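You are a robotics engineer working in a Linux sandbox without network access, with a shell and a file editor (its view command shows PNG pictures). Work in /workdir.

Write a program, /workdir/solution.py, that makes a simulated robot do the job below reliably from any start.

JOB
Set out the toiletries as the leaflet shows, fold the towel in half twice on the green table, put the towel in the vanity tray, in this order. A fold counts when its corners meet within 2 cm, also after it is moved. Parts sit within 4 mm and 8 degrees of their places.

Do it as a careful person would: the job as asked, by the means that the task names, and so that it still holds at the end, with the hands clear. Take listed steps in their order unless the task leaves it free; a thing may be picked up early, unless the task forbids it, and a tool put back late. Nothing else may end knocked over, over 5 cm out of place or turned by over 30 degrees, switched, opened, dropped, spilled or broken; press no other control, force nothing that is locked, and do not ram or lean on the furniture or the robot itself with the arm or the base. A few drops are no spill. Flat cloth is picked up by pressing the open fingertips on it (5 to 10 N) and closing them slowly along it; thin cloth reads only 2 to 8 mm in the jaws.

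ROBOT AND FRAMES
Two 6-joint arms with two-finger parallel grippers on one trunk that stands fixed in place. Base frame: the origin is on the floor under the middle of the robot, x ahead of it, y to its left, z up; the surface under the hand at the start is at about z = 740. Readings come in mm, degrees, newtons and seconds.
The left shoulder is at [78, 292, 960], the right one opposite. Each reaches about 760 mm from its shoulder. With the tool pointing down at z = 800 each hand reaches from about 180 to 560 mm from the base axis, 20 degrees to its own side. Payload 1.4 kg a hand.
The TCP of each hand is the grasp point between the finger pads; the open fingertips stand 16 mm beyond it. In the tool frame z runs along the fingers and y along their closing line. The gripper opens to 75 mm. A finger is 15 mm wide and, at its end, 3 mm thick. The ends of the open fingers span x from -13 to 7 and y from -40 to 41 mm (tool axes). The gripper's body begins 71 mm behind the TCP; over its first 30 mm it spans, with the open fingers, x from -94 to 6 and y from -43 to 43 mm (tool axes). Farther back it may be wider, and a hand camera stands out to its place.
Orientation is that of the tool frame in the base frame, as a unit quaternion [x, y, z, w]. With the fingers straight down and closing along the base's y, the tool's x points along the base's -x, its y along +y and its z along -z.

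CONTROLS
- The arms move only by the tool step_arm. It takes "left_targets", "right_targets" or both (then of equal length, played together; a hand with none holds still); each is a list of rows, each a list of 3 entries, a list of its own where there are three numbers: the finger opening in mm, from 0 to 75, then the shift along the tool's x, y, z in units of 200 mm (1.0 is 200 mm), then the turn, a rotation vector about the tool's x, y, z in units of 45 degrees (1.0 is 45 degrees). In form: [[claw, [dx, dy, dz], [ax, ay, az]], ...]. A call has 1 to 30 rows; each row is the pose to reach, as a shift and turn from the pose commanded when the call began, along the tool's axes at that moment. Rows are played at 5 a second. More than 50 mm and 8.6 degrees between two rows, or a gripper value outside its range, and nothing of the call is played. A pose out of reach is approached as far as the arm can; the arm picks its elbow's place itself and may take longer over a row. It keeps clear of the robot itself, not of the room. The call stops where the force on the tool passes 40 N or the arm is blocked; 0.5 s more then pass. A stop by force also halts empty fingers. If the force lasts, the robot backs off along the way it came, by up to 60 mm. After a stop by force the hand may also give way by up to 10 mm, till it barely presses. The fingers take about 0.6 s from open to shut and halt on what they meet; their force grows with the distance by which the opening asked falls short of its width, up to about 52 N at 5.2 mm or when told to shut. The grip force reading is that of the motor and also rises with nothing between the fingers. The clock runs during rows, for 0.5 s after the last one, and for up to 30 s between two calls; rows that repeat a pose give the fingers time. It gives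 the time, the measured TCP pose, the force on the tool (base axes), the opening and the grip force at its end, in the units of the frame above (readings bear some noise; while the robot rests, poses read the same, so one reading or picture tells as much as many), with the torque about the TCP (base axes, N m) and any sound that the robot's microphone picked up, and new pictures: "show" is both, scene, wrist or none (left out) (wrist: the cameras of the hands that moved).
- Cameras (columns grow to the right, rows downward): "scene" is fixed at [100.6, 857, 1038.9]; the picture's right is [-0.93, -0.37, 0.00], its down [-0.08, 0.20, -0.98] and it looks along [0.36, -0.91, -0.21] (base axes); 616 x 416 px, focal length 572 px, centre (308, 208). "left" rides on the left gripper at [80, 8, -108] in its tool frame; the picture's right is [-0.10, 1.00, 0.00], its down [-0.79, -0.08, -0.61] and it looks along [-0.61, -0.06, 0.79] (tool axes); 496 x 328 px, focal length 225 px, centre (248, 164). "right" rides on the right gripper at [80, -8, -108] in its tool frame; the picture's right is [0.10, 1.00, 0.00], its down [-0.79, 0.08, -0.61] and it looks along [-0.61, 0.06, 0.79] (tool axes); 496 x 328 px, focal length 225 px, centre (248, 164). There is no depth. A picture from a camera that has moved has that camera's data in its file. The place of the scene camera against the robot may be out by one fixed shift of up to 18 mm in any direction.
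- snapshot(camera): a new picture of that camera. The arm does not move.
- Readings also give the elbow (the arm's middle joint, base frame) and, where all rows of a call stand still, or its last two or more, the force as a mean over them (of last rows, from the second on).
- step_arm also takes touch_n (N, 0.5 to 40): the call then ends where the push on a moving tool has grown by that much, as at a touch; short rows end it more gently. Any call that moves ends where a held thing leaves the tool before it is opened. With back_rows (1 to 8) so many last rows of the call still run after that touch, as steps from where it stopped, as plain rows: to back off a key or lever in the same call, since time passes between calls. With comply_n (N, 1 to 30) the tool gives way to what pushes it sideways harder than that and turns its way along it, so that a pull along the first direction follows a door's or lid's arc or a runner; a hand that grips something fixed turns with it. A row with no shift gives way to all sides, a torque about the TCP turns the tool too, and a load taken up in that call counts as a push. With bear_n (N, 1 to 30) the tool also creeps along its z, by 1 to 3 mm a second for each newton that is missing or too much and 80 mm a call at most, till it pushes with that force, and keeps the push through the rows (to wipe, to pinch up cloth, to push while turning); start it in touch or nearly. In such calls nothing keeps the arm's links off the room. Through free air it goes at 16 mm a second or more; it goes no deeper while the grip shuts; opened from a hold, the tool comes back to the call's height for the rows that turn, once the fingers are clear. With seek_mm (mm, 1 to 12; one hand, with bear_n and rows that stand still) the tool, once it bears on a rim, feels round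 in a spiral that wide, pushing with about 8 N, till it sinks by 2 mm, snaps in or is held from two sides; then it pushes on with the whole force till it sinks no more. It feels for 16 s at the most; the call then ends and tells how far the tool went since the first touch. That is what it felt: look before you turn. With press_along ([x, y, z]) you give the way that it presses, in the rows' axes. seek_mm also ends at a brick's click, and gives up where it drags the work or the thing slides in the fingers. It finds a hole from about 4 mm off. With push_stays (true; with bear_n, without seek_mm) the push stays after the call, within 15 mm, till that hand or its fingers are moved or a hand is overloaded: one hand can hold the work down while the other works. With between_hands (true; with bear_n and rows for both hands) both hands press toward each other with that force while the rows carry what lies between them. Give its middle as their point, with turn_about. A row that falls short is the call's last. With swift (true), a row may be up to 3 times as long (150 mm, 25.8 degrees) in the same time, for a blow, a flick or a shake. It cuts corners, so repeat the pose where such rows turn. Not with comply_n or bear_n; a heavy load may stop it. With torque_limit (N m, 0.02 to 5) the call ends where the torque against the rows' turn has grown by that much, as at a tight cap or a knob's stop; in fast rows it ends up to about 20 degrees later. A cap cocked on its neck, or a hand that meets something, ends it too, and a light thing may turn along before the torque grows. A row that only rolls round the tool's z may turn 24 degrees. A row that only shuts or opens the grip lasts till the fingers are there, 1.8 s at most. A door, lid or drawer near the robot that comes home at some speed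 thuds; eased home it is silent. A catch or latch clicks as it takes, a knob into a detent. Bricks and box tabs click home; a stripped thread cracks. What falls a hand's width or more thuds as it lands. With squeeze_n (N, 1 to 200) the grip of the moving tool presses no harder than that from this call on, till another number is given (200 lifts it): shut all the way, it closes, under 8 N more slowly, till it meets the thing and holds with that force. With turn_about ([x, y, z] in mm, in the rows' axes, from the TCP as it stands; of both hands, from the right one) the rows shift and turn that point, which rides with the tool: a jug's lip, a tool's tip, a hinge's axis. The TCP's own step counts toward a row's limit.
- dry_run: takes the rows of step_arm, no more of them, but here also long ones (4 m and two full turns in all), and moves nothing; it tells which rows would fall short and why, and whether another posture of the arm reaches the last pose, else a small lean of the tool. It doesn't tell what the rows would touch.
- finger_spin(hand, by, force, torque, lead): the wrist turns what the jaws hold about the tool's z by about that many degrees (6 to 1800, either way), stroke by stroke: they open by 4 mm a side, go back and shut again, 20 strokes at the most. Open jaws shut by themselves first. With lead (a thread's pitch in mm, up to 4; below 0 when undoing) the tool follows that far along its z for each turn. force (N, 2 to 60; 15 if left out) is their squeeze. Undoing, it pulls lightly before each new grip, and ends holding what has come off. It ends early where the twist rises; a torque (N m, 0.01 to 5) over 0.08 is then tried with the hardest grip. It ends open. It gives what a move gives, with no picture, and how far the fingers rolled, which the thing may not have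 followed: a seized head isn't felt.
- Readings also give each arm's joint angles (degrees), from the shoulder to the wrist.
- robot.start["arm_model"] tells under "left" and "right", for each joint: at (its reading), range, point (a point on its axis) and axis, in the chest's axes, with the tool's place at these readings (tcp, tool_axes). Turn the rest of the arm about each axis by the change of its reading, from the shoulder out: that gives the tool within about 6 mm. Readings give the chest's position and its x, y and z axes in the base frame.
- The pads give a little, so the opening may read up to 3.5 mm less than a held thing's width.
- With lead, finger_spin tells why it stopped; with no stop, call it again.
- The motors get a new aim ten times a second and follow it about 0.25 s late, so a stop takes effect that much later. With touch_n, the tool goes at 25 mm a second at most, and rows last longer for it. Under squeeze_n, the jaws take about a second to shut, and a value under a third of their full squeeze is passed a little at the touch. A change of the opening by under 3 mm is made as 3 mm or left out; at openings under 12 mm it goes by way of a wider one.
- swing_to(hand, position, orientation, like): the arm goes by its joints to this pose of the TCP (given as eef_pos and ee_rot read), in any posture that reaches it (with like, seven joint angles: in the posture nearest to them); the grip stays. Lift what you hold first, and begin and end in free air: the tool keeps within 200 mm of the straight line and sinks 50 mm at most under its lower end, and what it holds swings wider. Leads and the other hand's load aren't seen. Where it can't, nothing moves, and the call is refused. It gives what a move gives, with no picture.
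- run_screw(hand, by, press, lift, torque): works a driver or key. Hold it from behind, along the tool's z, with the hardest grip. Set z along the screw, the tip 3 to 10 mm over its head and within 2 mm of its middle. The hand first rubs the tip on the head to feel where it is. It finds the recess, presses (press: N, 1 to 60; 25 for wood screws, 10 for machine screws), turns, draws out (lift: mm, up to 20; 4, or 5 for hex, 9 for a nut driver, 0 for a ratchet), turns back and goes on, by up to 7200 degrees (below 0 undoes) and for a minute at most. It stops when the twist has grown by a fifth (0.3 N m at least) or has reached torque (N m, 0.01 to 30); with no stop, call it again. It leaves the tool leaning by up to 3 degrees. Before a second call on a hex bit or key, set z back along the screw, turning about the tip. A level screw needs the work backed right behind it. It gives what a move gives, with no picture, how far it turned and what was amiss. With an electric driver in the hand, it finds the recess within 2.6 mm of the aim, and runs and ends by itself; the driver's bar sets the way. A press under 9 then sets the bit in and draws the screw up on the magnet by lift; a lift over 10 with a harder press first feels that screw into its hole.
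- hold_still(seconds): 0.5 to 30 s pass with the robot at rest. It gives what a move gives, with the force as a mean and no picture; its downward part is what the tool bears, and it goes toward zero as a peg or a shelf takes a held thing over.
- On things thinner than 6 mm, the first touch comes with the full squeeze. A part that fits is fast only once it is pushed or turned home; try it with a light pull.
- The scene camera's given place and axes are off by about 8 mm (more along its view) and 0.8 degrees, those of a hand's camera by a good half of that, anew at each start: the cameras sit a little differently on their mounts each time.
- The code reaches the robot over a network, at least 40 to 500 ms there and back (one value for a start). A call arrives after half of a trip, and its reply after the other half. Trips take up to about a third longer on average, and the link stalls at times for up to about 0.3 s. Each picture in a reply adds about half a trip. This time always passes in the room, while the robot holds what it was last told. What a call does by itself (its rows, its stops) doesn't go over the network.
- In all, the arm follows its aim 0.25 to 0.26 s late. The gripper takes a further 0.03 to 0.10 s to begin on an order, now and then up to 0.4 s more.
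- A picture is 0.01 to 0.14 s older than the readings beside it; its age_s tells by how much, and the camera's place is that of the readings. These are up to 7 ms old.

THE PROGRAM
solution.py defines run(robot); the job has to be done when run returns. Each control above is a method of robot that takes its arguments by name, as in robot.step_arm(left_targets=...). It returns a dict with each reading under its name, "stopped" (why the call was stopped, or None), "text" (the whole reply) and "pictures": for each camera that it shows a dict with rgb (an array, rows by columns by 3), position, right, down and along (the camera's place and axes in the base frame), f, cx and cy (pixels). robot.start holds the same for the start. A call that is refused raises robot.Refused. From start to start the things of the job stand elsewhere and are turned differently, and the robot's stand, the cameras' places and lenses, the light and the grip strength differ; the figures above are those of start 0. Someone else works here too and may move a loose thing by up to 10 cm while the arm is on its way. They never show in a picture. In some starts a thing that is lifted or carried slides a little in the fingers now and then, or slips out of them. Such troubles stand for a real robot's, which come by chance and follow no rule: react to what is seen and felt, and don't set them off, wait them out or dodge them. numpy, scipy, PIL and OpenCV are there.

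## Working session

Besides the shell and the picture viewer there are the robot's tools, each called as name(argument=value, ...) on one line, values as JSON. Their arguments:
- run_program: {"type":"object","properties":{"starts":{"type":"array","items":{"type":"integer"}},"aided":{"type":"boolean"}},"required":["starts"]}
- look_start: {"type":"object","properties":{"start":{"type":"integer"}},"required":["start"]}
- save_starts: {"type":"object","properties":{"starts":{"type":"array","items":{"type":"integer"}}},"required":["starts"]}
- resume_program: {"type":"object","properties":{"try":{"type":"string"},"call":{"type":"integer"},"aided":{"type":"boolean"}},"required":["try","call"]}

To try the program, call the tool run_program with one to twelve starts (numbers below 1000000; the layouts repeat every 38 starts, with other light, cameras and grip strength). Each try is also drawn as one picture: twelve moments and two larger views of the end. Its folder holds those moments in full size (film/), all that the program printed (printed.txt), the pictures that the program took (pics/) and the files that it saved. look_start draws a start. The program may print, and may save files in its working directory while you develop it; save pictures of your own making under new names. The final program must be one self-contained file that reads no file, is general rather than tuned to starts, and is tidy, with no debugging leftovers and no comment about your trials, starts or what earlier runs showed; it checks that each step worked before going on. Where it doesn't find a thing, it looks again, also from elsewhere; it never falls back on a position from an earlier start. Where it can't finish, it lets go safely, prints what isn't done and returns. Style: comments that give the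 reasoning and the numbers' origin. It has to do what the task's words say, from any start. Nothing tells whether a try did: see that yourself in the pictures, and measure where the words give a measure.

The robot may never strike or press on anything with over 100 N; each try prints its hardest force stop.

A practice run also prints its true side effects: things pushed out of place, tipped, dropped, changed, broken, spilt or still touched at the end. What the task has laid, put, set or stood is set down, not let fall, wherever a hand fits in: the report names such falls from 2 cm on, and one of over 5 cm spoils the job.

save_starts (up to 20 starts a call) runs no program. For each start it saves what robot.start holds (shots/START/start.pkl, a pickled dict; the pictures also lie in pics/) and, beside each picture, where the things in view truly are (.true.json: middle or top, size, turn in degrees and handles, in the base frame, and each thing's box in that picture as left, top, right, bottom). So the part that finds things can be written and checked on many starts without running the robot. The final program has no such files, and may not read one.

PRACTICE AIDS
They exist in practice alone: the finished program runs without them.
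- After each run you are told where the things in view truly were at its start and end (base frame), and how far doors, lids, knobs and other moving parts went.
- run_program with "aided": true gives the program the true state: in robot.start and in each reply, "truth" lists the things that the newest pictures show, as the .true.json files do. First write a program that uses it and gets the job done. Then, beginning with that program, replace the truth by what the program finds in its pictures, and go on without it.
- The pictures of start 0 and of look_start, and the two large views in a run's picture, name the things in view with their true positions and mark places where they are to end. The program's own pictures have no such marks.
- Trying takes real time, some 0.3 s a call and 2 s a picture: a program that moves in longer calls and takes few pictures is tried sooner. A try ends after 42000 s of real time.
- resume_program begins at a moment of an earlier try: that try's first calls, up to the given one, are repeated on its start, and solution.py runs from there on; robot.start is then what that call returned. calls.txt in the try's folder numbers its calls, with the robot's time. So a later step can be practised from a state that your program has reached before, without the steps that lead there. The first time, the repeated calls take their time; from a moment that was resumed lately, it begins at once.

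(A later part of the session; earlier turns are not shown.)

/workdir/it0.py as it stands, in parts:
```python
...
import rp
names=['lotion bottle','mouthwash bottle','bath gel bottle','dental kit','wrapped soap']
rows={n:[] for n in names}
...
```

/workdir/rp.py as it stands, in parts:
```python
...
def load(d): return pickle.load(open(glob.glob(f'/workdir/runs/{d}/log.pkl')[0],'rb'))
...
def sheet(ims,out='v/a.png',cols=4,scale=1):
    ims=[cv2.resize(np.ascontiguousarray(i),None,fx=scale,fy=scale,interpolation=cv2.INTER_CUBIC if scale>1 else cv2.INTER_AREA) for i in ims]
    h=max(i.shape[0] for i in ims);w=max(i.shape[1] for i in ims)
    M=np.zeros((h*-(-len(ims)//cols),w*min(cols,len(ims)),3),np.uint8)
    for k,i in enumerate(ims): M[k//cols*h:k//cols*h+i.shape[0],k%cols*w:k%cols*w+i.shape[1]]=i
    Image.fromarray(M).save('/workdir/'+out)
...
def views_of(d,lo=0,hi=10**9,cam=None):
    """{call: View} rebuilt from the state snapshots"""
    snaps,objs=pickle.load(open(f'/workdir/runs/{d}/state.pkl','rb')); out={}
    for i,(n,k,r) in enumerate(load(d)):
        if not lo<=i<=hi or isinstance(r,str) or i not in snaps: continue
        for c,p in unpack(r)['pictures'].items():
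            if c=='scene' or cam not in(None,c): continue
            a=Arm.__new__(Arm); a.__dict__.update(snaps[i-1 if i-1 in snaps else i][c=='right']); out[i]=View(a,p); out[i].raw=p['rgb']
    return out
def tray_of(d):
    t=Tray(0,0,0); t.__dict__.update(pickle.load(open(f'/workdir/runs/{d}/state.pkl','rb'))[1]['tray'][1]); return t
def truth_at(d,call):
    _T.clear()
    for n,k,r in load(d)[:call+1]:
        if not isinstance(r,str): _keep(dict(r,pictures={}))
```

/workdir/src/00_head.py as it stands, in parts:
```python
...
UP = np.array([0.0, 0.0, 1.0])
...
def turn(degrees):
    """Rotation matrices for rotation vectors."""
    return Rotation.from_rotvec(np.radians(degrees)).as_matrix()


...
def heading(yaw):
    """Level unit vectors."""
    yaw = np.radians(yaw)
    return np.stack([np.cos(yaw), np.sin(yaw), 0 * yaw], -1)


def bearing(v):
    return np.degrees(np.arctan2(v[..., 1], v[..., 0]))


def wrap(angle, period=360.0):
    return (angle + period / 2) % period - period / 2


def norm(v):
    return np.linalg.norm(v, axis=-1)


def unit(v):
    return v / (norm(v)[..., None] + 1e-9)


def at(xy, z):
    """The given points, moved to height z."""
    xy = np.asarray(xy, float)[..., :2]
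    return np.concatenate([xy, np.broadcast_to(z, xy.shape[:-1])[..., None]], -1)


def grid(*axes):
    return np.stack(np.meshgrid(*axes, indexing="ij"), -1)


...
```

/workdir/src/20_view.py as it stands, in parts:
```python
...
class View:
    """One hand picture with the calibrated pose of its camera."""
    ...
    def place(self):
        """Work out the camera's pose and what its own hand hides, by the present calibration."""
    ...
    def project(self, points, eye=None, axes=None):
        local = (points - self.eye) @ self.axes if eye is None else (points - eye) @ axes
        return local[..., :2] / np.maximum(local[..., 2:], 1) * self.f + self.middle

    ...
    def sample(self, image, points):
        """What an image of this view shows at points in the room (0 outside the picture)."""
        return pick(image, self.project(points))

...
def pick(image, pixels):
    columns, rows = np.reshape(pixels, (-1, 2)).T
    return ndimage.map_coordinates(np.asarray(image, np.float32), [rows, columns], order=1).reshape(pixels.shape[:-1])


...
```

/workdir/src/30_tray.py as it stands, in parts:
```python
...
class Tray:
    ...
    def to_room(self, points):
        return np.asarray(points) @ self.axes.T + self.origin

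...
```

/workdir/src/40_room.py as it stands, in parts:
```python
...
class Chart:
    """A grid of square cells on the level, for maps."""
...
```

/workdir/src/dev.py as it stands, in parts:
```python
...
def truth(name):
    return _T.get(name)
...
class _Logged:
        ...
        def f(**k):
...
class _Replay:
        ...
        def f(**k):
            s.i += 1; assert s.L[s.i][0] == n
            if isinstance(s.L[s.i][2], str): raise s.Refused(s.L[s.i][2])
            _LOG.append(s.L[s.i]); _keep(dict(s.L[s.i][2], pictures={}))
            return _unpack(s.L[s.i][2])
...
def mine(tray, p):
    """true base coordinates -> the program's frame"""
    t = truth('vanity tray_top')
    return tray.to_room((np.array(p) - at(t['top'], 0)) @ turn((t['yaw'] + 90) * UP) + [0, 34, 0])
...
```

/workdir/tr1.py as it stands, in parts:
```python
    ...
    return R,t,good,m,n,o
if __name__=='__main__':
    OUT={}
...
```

View /workdir/v/a.png

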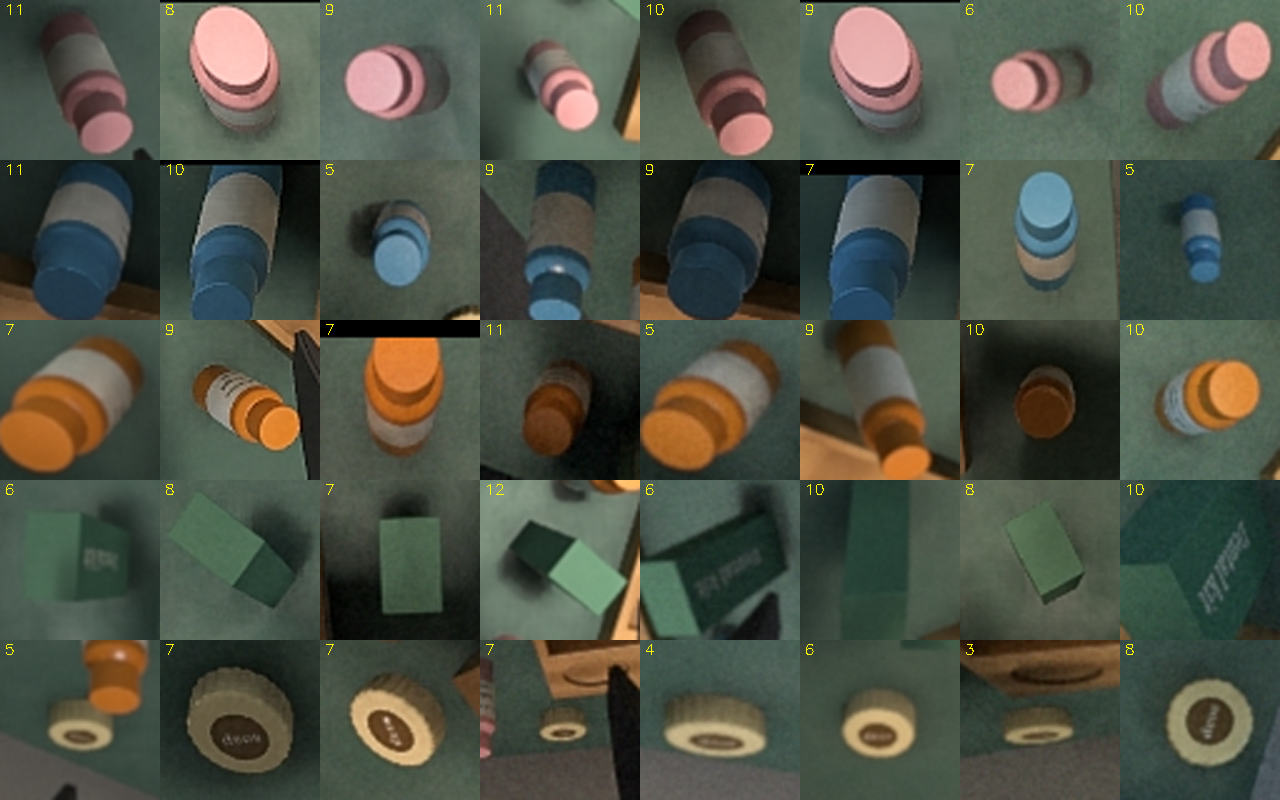

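```bash
cd /workdir && cat > it1.py <<'E'
from rp import *
import rp,os
names=['lotion bottle','mouthwash bottle','bath gel bottle','dental kit','wrapped soap']
def data():
    if os.path.exists('it1.pkl'): return pickle.load(open('it1.pkl','rb'))
    D={}
    for d in sorted(glob.glob('runs/016_*')):
        d=d[5:]
        V=views_of(d,0,48); tray=tray_of(d); truth_at(d,48)
        snaps=pickle.load(open(f'runs/{d}/state.pkl','rb'))[0]
        for v in V.values(): v.arm.errors=snaps[60][v.arm.name=='right']['errors']; v.place()
        D[d]=(list(V.values()),tray,{n:(mine(tray,truth(n)['centre']),truth(n)['yaw']) for n in names})
    pickle.dump(D,open('it1.pkl','wb')); return D
if __name__=='__main__':
    D=data()
    # profile: for each (r,z) the ring's least "colouredness" (orange), and the colour of the facing surface
    r,z=np.arange(6,19,.5),np.arange(-4,84,1.)
    acc=0;cnt=0;face=0;fc=0
    for d,(V,tray,T) in D.items():
        c=at(T['bath gel bottle'][0],740)
        for v in V:
            if v.sample(v.free,c+np.array([[0,0,0],[0,0,80],[20,0,40],[-20,0,40]])).min()<.9 or norm(v.eye-c)>380: continue
            ring=c+r[None,:,None,None]*heading(np.arange(0,360,10))+z[:,None,None,None]*UP
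            acc=acc+(v.sample(v.red,ring)>0.13).mean(-1);cnt+=1
            if norm((v.eye-c)[:2])>130: face=face+v.sample(v.red,c+15*unit(at(v.eye-c,0))+z[:,None]*UP);fc+=1
    acc/=cnt
    print([(int(a),float(r[(b>.9).sum()-1]),round(float(f/fc),2)) for a,b,f in zip(z,acc,face)][::2])
    im=np.full((800,800,3),255,np.uint8)
    def plot(a,b,col,rad=2):
        for x,y in zip(np.ravel(a),np.ravel(b)): cv2.circle(im,(int(300+400*x),int(240-350*y)),rad,col,-1)
    cols=[(255,100,180),(0,0,255),(255,128,0),(0,160,0),(200,200,0)]
    for d,(V,tray,T) in D.items():
        for v in V:
            def S(P,col,rad=2):
                P=np.atleast_2d(P);P=P[v.sample(v.free,P)>.99]; plot(v.sample(v.red,P),v.sample(v.blue,P),col,rad)
            S(tray.to_room([[0,30,746],[130,30,755],[-138,0,752],[0,-130,764]]),(120,70,20),1)
            for n,col in zip(names,cols):
                c=at(T[n][0],740);u=unit(at(v.eye-c,0));s=np.cross(u,UP)
                if n=='wrapped soap': S([c+[0,0,20]+17*s,c+[0,0,20]-17*s],col); S(c+[0,0,20]+6*s,(0,0,0),1)
                else: S(c+[0,0,90 if 'kit' in n else 78],col)
                if norm((v.eye-c)[:2])>130: S(c+{'de':12,'wr':23}.get(n[:2],15)*u+UP*{'de':75,'wr':10}.get(n[:2],7),tuple(x//2+60 for x in col),1)
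                if 'kit' in n: S([c+28*s,c-28*s,c+28*u],(0,200,200),1)
    for g in np.arange(-1.5,1.3,.25): cv2.putText(im,'%.2f'%g,(int(290+400*g),795),0,.35,(0,0,0)); cv2.putText(im,'%.2f'%g,(2,int(243-350*g)),0,.35,(0,0,0))
    sheet([im])
E
python3 it1.py
```

```text
[(-4, 10.5, 0.03), (-2, 12.0, 0.06), (0, 13.0, 0.13), (2, 13.5, 0.26), (4, 14.0, 0.42), (6, 14.5, 0.56), (8, 14.5, 0.63), (10, 14.5, 0.65), (12, 14.5, 0.66), (14, 14.5, 0.66), (16, 14.5, 0.65), (18, 14.5, 0.63), (20, 14.5, 0.55), (22, 14.0, 0.42), (24, 14.0, 0.31), (26, 14.0, 0.24), (28, 14.0, 0.22), (30, 14.0, 0.21), (32, 14.0, 0.21), (34, 14.0, 0.21), (36, 14.5, 0.21), (38, 14.5, 0.21), (40, 14.5, 0.21), (42, 15.0, 0.22), (44, 15.0, 0.22), (46, 15.5, 0.22), (48, 15.5, 0.22), (50, 16.0, 0.26), (52, 16.0, 0.35), (54, 16.0, 0.52), (56, 16.0, 0.68), (58, 16.0, 0.74), (60, 15.5, 0.72), (62, 15.0, 0.68), (64, 14.5, 0.64), (66, 14.0, 0.63), (68, 14.0, 0.68), (70, 13.5, 0.72), (72, 13.5, 0.74), (74, 13.5, 0.74), (76, 13.0, 0.75), (78, 13.0, 0.76), (80, 12.0, 0.75), (82, 10.5, 0.72)]
```

View /workdir/v/a.png

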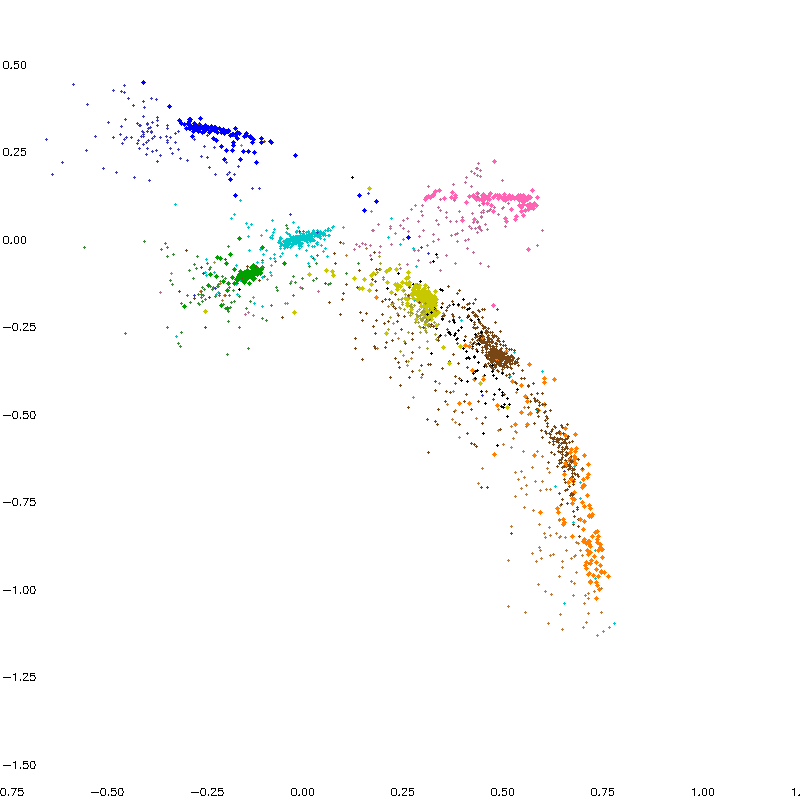

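```bash
cd /workdir && cat > src/50_items.py <<'E'
# ---------------------------------------------------------------- seeing the toiletries

# Colours as (View.red, View.blue). A pixel belongs to the nearest.
PALETTE = [("table", 0.0, 0.0), ("cream", 0.27, 0.01), ("grey", 0.17, 0.14), ("wood", 0.47, -0.3), ("wood", 0.6, -0.5),
           ("lotion", 0.42, 0.12), ("mouthwash", -0.25, 0.3), ("bath gel", 0.7, -0.7),
           ("dental kit", -0.17, -0.12), ("soap", 0.3, -0.18)]


def colour_mask(view, name):
    distances = [np.hypot(view.red - red, view.blue - blue) for _, red, blue in PALETTE]
    return view.free & np.array([entry[0] == name for entry in PALETTE])[np.argmin(distances, 0)]


class Item:
    """One of the toiletries. Its own frame has the origin in the middle of its foot, with z up."""

    def __init__(self, name, well_x):
        self.name, self.well_x = name, well_x
        self.foot, self.axes = None, np.eye(3)

    def edges(self, eye):
        """Points on the edges that show from `eye` (own frame), and the edges' directions there."""
        out = heading(np.arange(0, 360, 12.0))
        points, ways = [], []
        for z, radius in self.rings:
            shows = (out @ eye > radius) | (z == self.height and eye[2] > z) | (z == 0 and eye[2] < 0)
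            points.append(at(radius * out[shows], z))
            ways.append(np.cross(UP, out[shows]))
        for low, high, radius in self.walls:
            spread = np.degrees(np.arccos(min(1, radius / norm(eye[:2]))))
            for side in heading(bearing(eye) + np.array([-spread, spread])):
                heights = np.arange(low + 2, high, 3 / max(norm(unit(eye)[:2]), 0.05))
                points.append(radius * side + np.outer(heights, UP))
                ways.append(np.outer(1 + 0 * heights, UP))
        return np.concatenate(points), np.concatenate(ways)

    def balls(self, foot, axes):
        heights = np.linspace(10, self.height - 10, int(self.height // 15))
        return np.c_[foot + np.outer(heights, axes[:, 2]), [self.radius + 1.5] * len(heights)]

    def fit(self, views, foot, axes, doubt, rounds=9):
        """Lay the item's edges on those in the views, from a guess that may be off by `doubt` (three shifts, three
        turns). Each round draws poses about the best of the round before. Returns a score, the foot and the axes."""
        masks = [colour_mask(view, self.name) for view in views]
        middle, random = self.height / 2 * UP, np.random.default_rng(0)
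        mean, spread = np.zeros(6), np.eye(6)
        for _ in range(rounds):
            draws = np.r_[[mean], random.multivariate_normal(mean, spread, 160)]
            R = turn(draws[:, 3:] * doubt[3:]) @ axes
            p = foot + axes @ middle + draws[:, :3] * doubt[:3] - R @ middle
            edge, edge_count, colour, colour_count = 0, 10, 0, 1
            for view, mask in zip(views, masks):
                points, ways = self.edges((view.eye - p[0]) @ R[0])
                pixels = view.project(p[:, None] + points @ R.transpose(0, 2, 1))
                across = unit(view.project(p[0] + (points + ways) @ R[0].T) - pixels[0])[:, ::-1] * [1, -1]
                across *= np.clip(0.7 * pixels.std(0).mean(), 1, 4)
                shows = np.minimum(pick(view.free, pixels[0] + 2 * across), pick(view.free, pixels[0] - 2 * across)) > 0.9
                one, other = (cv2.remap(view.rgb, (pixels + side * across).astype(np.float32), None, cv2.INTER_LINEAR,
                                        borderMode=cv2.BORDER_REPLICATE) for side in (-1, 1))
                contrast = norm(one - other) / (norm(one + other) / 2 + 25)
                edge, edge_count = edge + (contrast / (contrast + 0.2)) @ shows, edge_count + shows.sum()
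                spots = view.project(p[:, None] + self.coloured @ R.transpose(0, 2, 1))
                colour, colour_count = colour + pick(mask, spots).sum(1), colour_count + pick(view.free, spots[0]).sum()
            score = edge / edge_count * (0.3 + 0.7 * colour / colour_count)
            best = draws[np.argsort(score * (1 - 0.003 * (draws ** 2).sum(1)))[-16:]]
            mean, spread = best.mean(0), 0.15 * spread + (best - mean).T @ (best - mean) / len(best)
        self.parts = edge[0] / edge_count, colour[0] / colour_count  #dbg
        return score[0], p[0], R[0]

    def candidates(self, room, views, z, count):
        """The places on the table at which most views show the item's colour at height z."""
        cells = at(room.chart.cells, z)
        votes = sum(view.sample(colour_mask(view, self.name), cells) for view in views)
        votes = votes / (1 + sum(view.sample(view.free, cells) for view in views))
        votes = ndimage.gaussian_filter(votes, 0.7 * self.radius / room.chart.step) * (room.table > 0)
        peaks = (votes == ndimage.maximum_filter(votes, 7)) & (votes > 0.12)
        self.votes = np.sort(votes[peaks])[::-1][:4]  #dbg
        return cells[peaks][np.argsort(-votes[peaks])[:count]]


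class Bottle(Item):
    radius, height, yaws = 15.0, 78.0, [0]
    rings = [(0, 15), (20, 15), (50, 15), (62, 12), (78, 12)]  # foot, label, cap: (z, radius)
    walls = [(0, 56, 15), (62, 78, 12)]
    coloured = grid([-6, 6], [-6, 6], [65, 74]).reshape(-1, 3)


class Soap(Item):
    radius, height, yaws = 23.0, 20.0, [0]
    rings = [(0, 23), (20, 23), (20, 12)]
    walls = [(0, 20, 23)]
    coloured = at(17.5 * heading(np.arange(0, 360, 36)), 20)


class Carton(Item):
    radius, height, yaws = 20.0, 90.0, [0, 45, 90, 135]
    half = np.array([11.0, 17.0, 45.0])
    coloured = grid([-6, 6], [-12, 12], [50, 85]).reshape(-1, 3)

    def edges(self, eye):
        points, ways = [], []
        for way, one, other in (np.roll(np.eye(3), i, 0) for i in range(3)):
            for faces in ([one, other], [one, -other], [-one, other], [-one, -other]):
                middle = self.half * (UP + sum(faces))
                if (faces @ (eye - middle)).max() > 0:
                    count = int(self.half @ way / 1.5 * norm(np.cross(way, unit(eye - middle)))) + 1
                    points.append(middle + np.outer(np.linspace(-0.9, 0.9, count), way * self.half))
                    ways.append([way] * count)
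        return np.concatenate(points), np.concatenate(ways)


E
cat > it2.py <<'E'
from it1 import *
import time
D=data()
items=[Bottle('lotion',110),Bottle('mouthwash',60),Bottle('bath gel',10),Carton('dental kit',-40),Soap('soap',-100)]
class R_: pass
ims=[];F={}
for d,(V,tray,T) in D.items():
    room=R_(); room.__dict__.update(pickle.load(open(f'runs/{d}/state.pkl','rb'))[1]['room'][1]); room.chart=Chart([-400, -850], [1300, 1300], 5.0)
    for it,n in zip(items,names):
        t=time.time()
        C=it.candidates(room,V,740+it.coloured[:,2].max(),3); c=at(C[0],740)
        vs=sorted([v for v in V if v.sample(v.free,c+it.coloured).min()>.9],key=lambda v:norm(v.eye-c))[:4]
        s,p,R=max((it.fit(vs,c,turn(y*UP),np.array([4,4,0,0,0,15*(len(it.yaws)>1)])) for y in it.yaws),key=lambda f:f[0])
        F[d,n]=(p,R)
        print(d[9:],n[:4],it.votes,(c-T[n][0])[:2].round(),'%.2f'%s,np.array(it.parts),(p-T[n][0])[:2].round(1),'%.0f'%wrap(bearing(R[:,1])-T[n][1],180) if 'kit' in n else '','%.1fs'%(time.time()-t))
        v=vs[0];u=v.project(p+UP*it.height/2).astype(int)
        im=cv2.resize(np.pad(v.raw,((36,36),(36,36),(0,0)))[u[1]:u[1]+72,u[0]:u[0]+72],None,fx=3,fy=3,interpolation=cv2.INTER_CUBIC)
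        for q in (v.project(p+it.edges((v.eye-p)@R)[0]@R.T)-u+36.5)*3: cv2.circle(im,tuple(q.astype(int)),0,(255,0,0),-1)
        ims.append(im)
sheet([ims[5*i+j] for j in range(5) for i in range(0,12,2)],cols=6); pickle.dump(F,open('it2.pkl','wb'))
E
python3 it2.py
```

```text
1 loti [0.62 0.32] [-2.  1.] 0.52 [0.53 0.97] [-0.7  1.6]  0.7s
1 mout [0.61] [-5.  0.] 0.48 [0.49 0.97] [-1.8  1. ]  0.7s
1 bath [0.54] [-7.  8.] 0.51 [0.52 0.97] [-0.9 -0.6]  0.6s
1 dent [0.57] [-2.  1.] 0.43 [0.47 0.88] [-1.3 -1.7] -0 0.9s
1 wrap [0.57 0.32 0.3  0.29] [-12.  19.] 0.59 [0.6  0.97] [-1.2 -1.7]  0.6s
20 loti [0.57] [-5.  5.] 0.46 [0.47 0.97] [-0.9  0.7]  0.5s
20 mout [0.56] [-3.  5.] 0.49 [0.5  0.97] [-1.3 -1.8]  0.5s
20 bath [0.42] [-2.  3.] 0.44 [0.51 0.79] [-1.1 -2.7]  0.5s
20 dent [0.55 0.18 0.14 0.14] [-3.  3.] 0.48 [0.5  0.95] [-1.  -0.3] -2 0.9s
20 wrap [0.58 0.37 0.35 0.25] [-4. 14.] 0.46 [0.53 0.82] [-3.2 -6.1]  0.4s
23 loti [0.59 0.25 0.13] [-5. -0.] 0.47 [0.48 0.97] [-0.7  0.2]  0.6s
23 mout [0.56] [-4.  3.] 0.46 [0.48 0.94] [-1.3 -2.2]  0.6s
23 bath [0.43 0.13] [-0.  6.] 0.42 [0.51 0.75] [-0.4 -0.6]  0.6s
23 dent [0.54] [-4.  6.] 0.61 [0.62 0.97] [-1.5 -0.1] 0 0.9s
23 wrap [0.52 0.34 0.29 0.28] [-5. 10.] 0.67 [0.68 0.98] [-0.4 -0.8]  0.6s
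31 loti [0.6  0.17 0.13] [-6.  2.] 0.44 [0.45 0.96] [0.9 0.1]  0.6s
31 mout [0.63] [-6.  5.] 0.53 [0.55 0.97] [-0.1 -1.4]  0.6s
31 bath [0.39 0.17 0.12] [-9.  3.] 0.41 [0.53 0.68] [-0.1  0.3]  0.6s
31 dent [0.56] [-7. -2.] 0.50 [0.52 0.94] [-1.   0.2] 1 1.0s
31 wrap [0.4  0.38 0.36 0.35] [-5.  7.] 0.65 [0.66 0.98] [-1.6  0.5]  0.6s
34 loti [0.61 0.24 0.16 0.15] [-5.  1.] 0.55 [0.56 0.97] [ 0.1 -1. ]  0.7sTraceback (most recent call last):
  File "/workdir/it2.py", line 17, in <module>
    im=cv2.resize(np.pad(v.raw,((36,36),(36,36),(0,0)))[u[1]:u[1]+72,u[0]:u[0]+72],None,fx=3,fy=3,interpolation=cv2.INTER_CUBIC)
cv2.error: OpenCV(4.12.0) /io/opencv/modules/imgproc/src/resize.cpp:4208: error: (-215:Assertion failed) !ssize.empty() in function 'resize'
```

View /workdir/v/a.png

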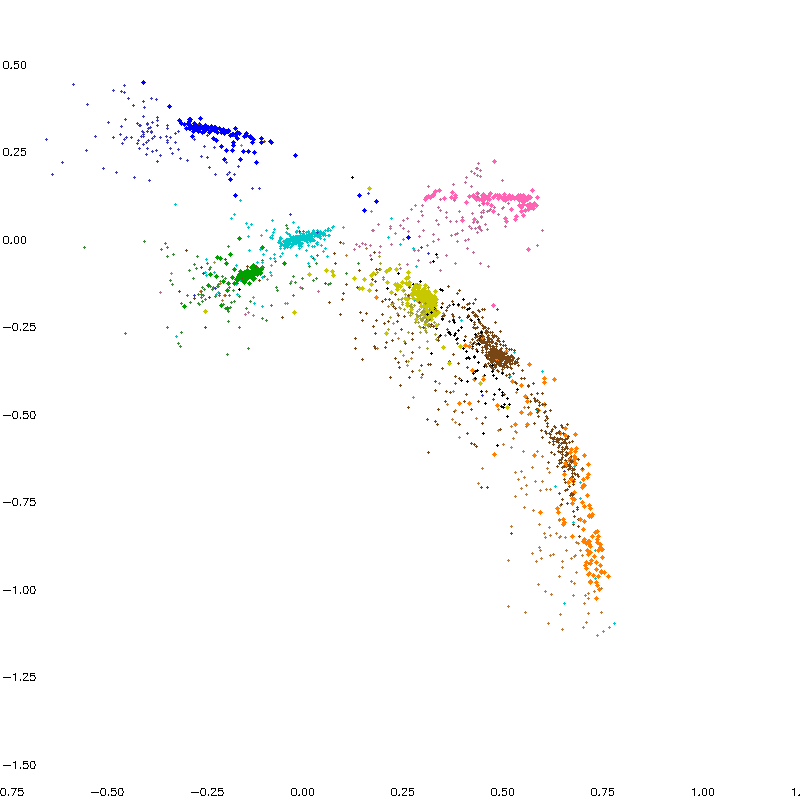

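```bash
cd /workdir && cat > it3.py <<'E'
from it1 import *
D=data()
# shape scan: fit each close view singly, then scan each ring's (z, r) for contrast
acc={}
for cls,idx in ((Bottle,[0,1,2]),(Soap,[4])):
  z=np.arange(-3,cls.height+4,.5); r=np.arange(8,cls.radius+3,.25); A=0;B=0;N=0;M=0
  for d,(V,tray,T) in D.items():
    for i in idx:
        it=cls(['lotion','mouthwash','bath gel','','soap'][i],0); c=at(T[names[i]][0],740)
        for v in V:
            if v.sample(v.free,c+np.array([[0,0,-10],[0,0,cls.height+10],[25,0,20],[-25,0,20]])).min()<.9 or norm(v.eye-c)>360: continue
            s,p,R=it.fit([v],c,np.eye(3),np.array([2,2,0,0,0,0]))
            g=np.sqrt(sum(cv2.Sobel(v.rgb,-1,*k)**2 for k in((1,0),(0,1))).sum(2))/(v.light+20)/8
            b=bearing(v.eye-p)
            ring=lambda a:p+r[None,:,None,None]*heading(b+a)+z[:,None,None,None]*UP
            A=A+v.sample(g,ring(np.arange(0,360,10))).mean(-1);N+=1
            if norm((v.eye-p)[:2])>110: B=B+v.sample(g,ring(np.arange(-75,76,10))).mean(-1);M+=1
  for nm,X in(('all',A/N),('front',B/M)):
    pk=np.argwhere((X==ndimage.maximum_filter(X,(7,9)))&(X>.5*X.max()))
    print(cls.__name__,nm,[(z[a],r[b],round(float(X[a,b]),2)) for a,b in pk])
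  print([(float(a),round(float(x),2)) for a,x in zip(z,(B/M)[:,np.argmin(abs(r-cls.radius))])][::3])
ims=[]
for d in ['016_start31','016_start1','016_start69']:
    V=D[d][0]
    for v in V[0],V[4],V[-3]:
        im=v.raw.copy(); im[colour_mask(v,'soap')]=(255,255,0); im[colour_mask(v,'dental kit')]=(0,255,0);im[colour_mask(v,'lotion')]=(255,0,255); ims.append(im)
sheet(ims,cols=3,scale=.8)
E
python3 it3.py | sed 's/np.float64//g'
```

```text
Bottle all [((52.0), (15.5), 0.26), ((57.0), (15.25), 0.28), ((62.5), (11.25), 0.28), ((77.0), (11.75), 0.47)]
Bottle front [((0.0), (14.75), 0.29), ((20.5), (15.75), 0.32), ((50.5), (14.25), 0.32), ((56.5), (15.25), 0.32), ((62.5), (11.25), 0.43), ((76.5), (11.5), 0.51)]
[(-3.0, 0.17), (-1.5, 0.23), (0.0, 0.29), (1.5, 0.26), (3.0, 0.2), (4.5, 0.16), (6.0, 0.14), (7.5, 0.13), (9.0, 0.12), (10.5, 0.12), (12.0, 0.12), (13.5, 0.13), (15.0, 0.15), (16.5, 0.19), (18.0, 0.26), (19.5, 0.32), (21.0, 0.25), (22.5, 0.16), (24.0, 0.11), (25.5, 0.1), (27.0, 0.09), (28.5, 0.08), (30.0, 0.1), (31.5, 0.1), (33.0, 0.1), (34.5, 0.11), (36.0, 0.09), (37.5, 0.08), (39.0, 0.08), (40.5, 0.09), (42.0, 0.1), (43.5, 0.1), (45.0, 0.1), (46.5, 0.1), (48.0, 0.13), (49.5, 0.22), (51.0, 0.32), (52.5, 0.28), (54.0, 0.25), (55.5, 0.31), (57.0, 0.31), (58.5, 0.24), (60.0, 0.18), (61.5, 0.16), (63.0, 0.17), (64.5, 0.21), (66.0, 0.25), (67.5, 0.24), (69.0, 0.22), (70.5, 0.19), (72.0, 0.18), (73.5, 0.17), (75.0, 0.15), (76.5, 0.15), (78.0, 0.2), (79.5, 0.29), (81.0, 0.27)]
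Soap all [((19.0), (23.25), 0.52), ((20.5), (12.25), 0.76)]
Soap front [((21.0), (12.5), 1.04)]
[(-3.0, 0.13), (-1.5, 0.17), (0.0, 0.27), (1.5, 0.34), (3.0, 0.27), (4.5, 0.2), (6.0, 0.17), (7.5, 0.16), (9.0, 0.15), (10.5, 0.16), (12.0, 0.17), (13.5, 0.2), (15.0, 0.25), (16.5, 0.36), (18.0, 0.44), (19.5, 0.43), (21.0, 0.34), (22.5, 0.26)]
```

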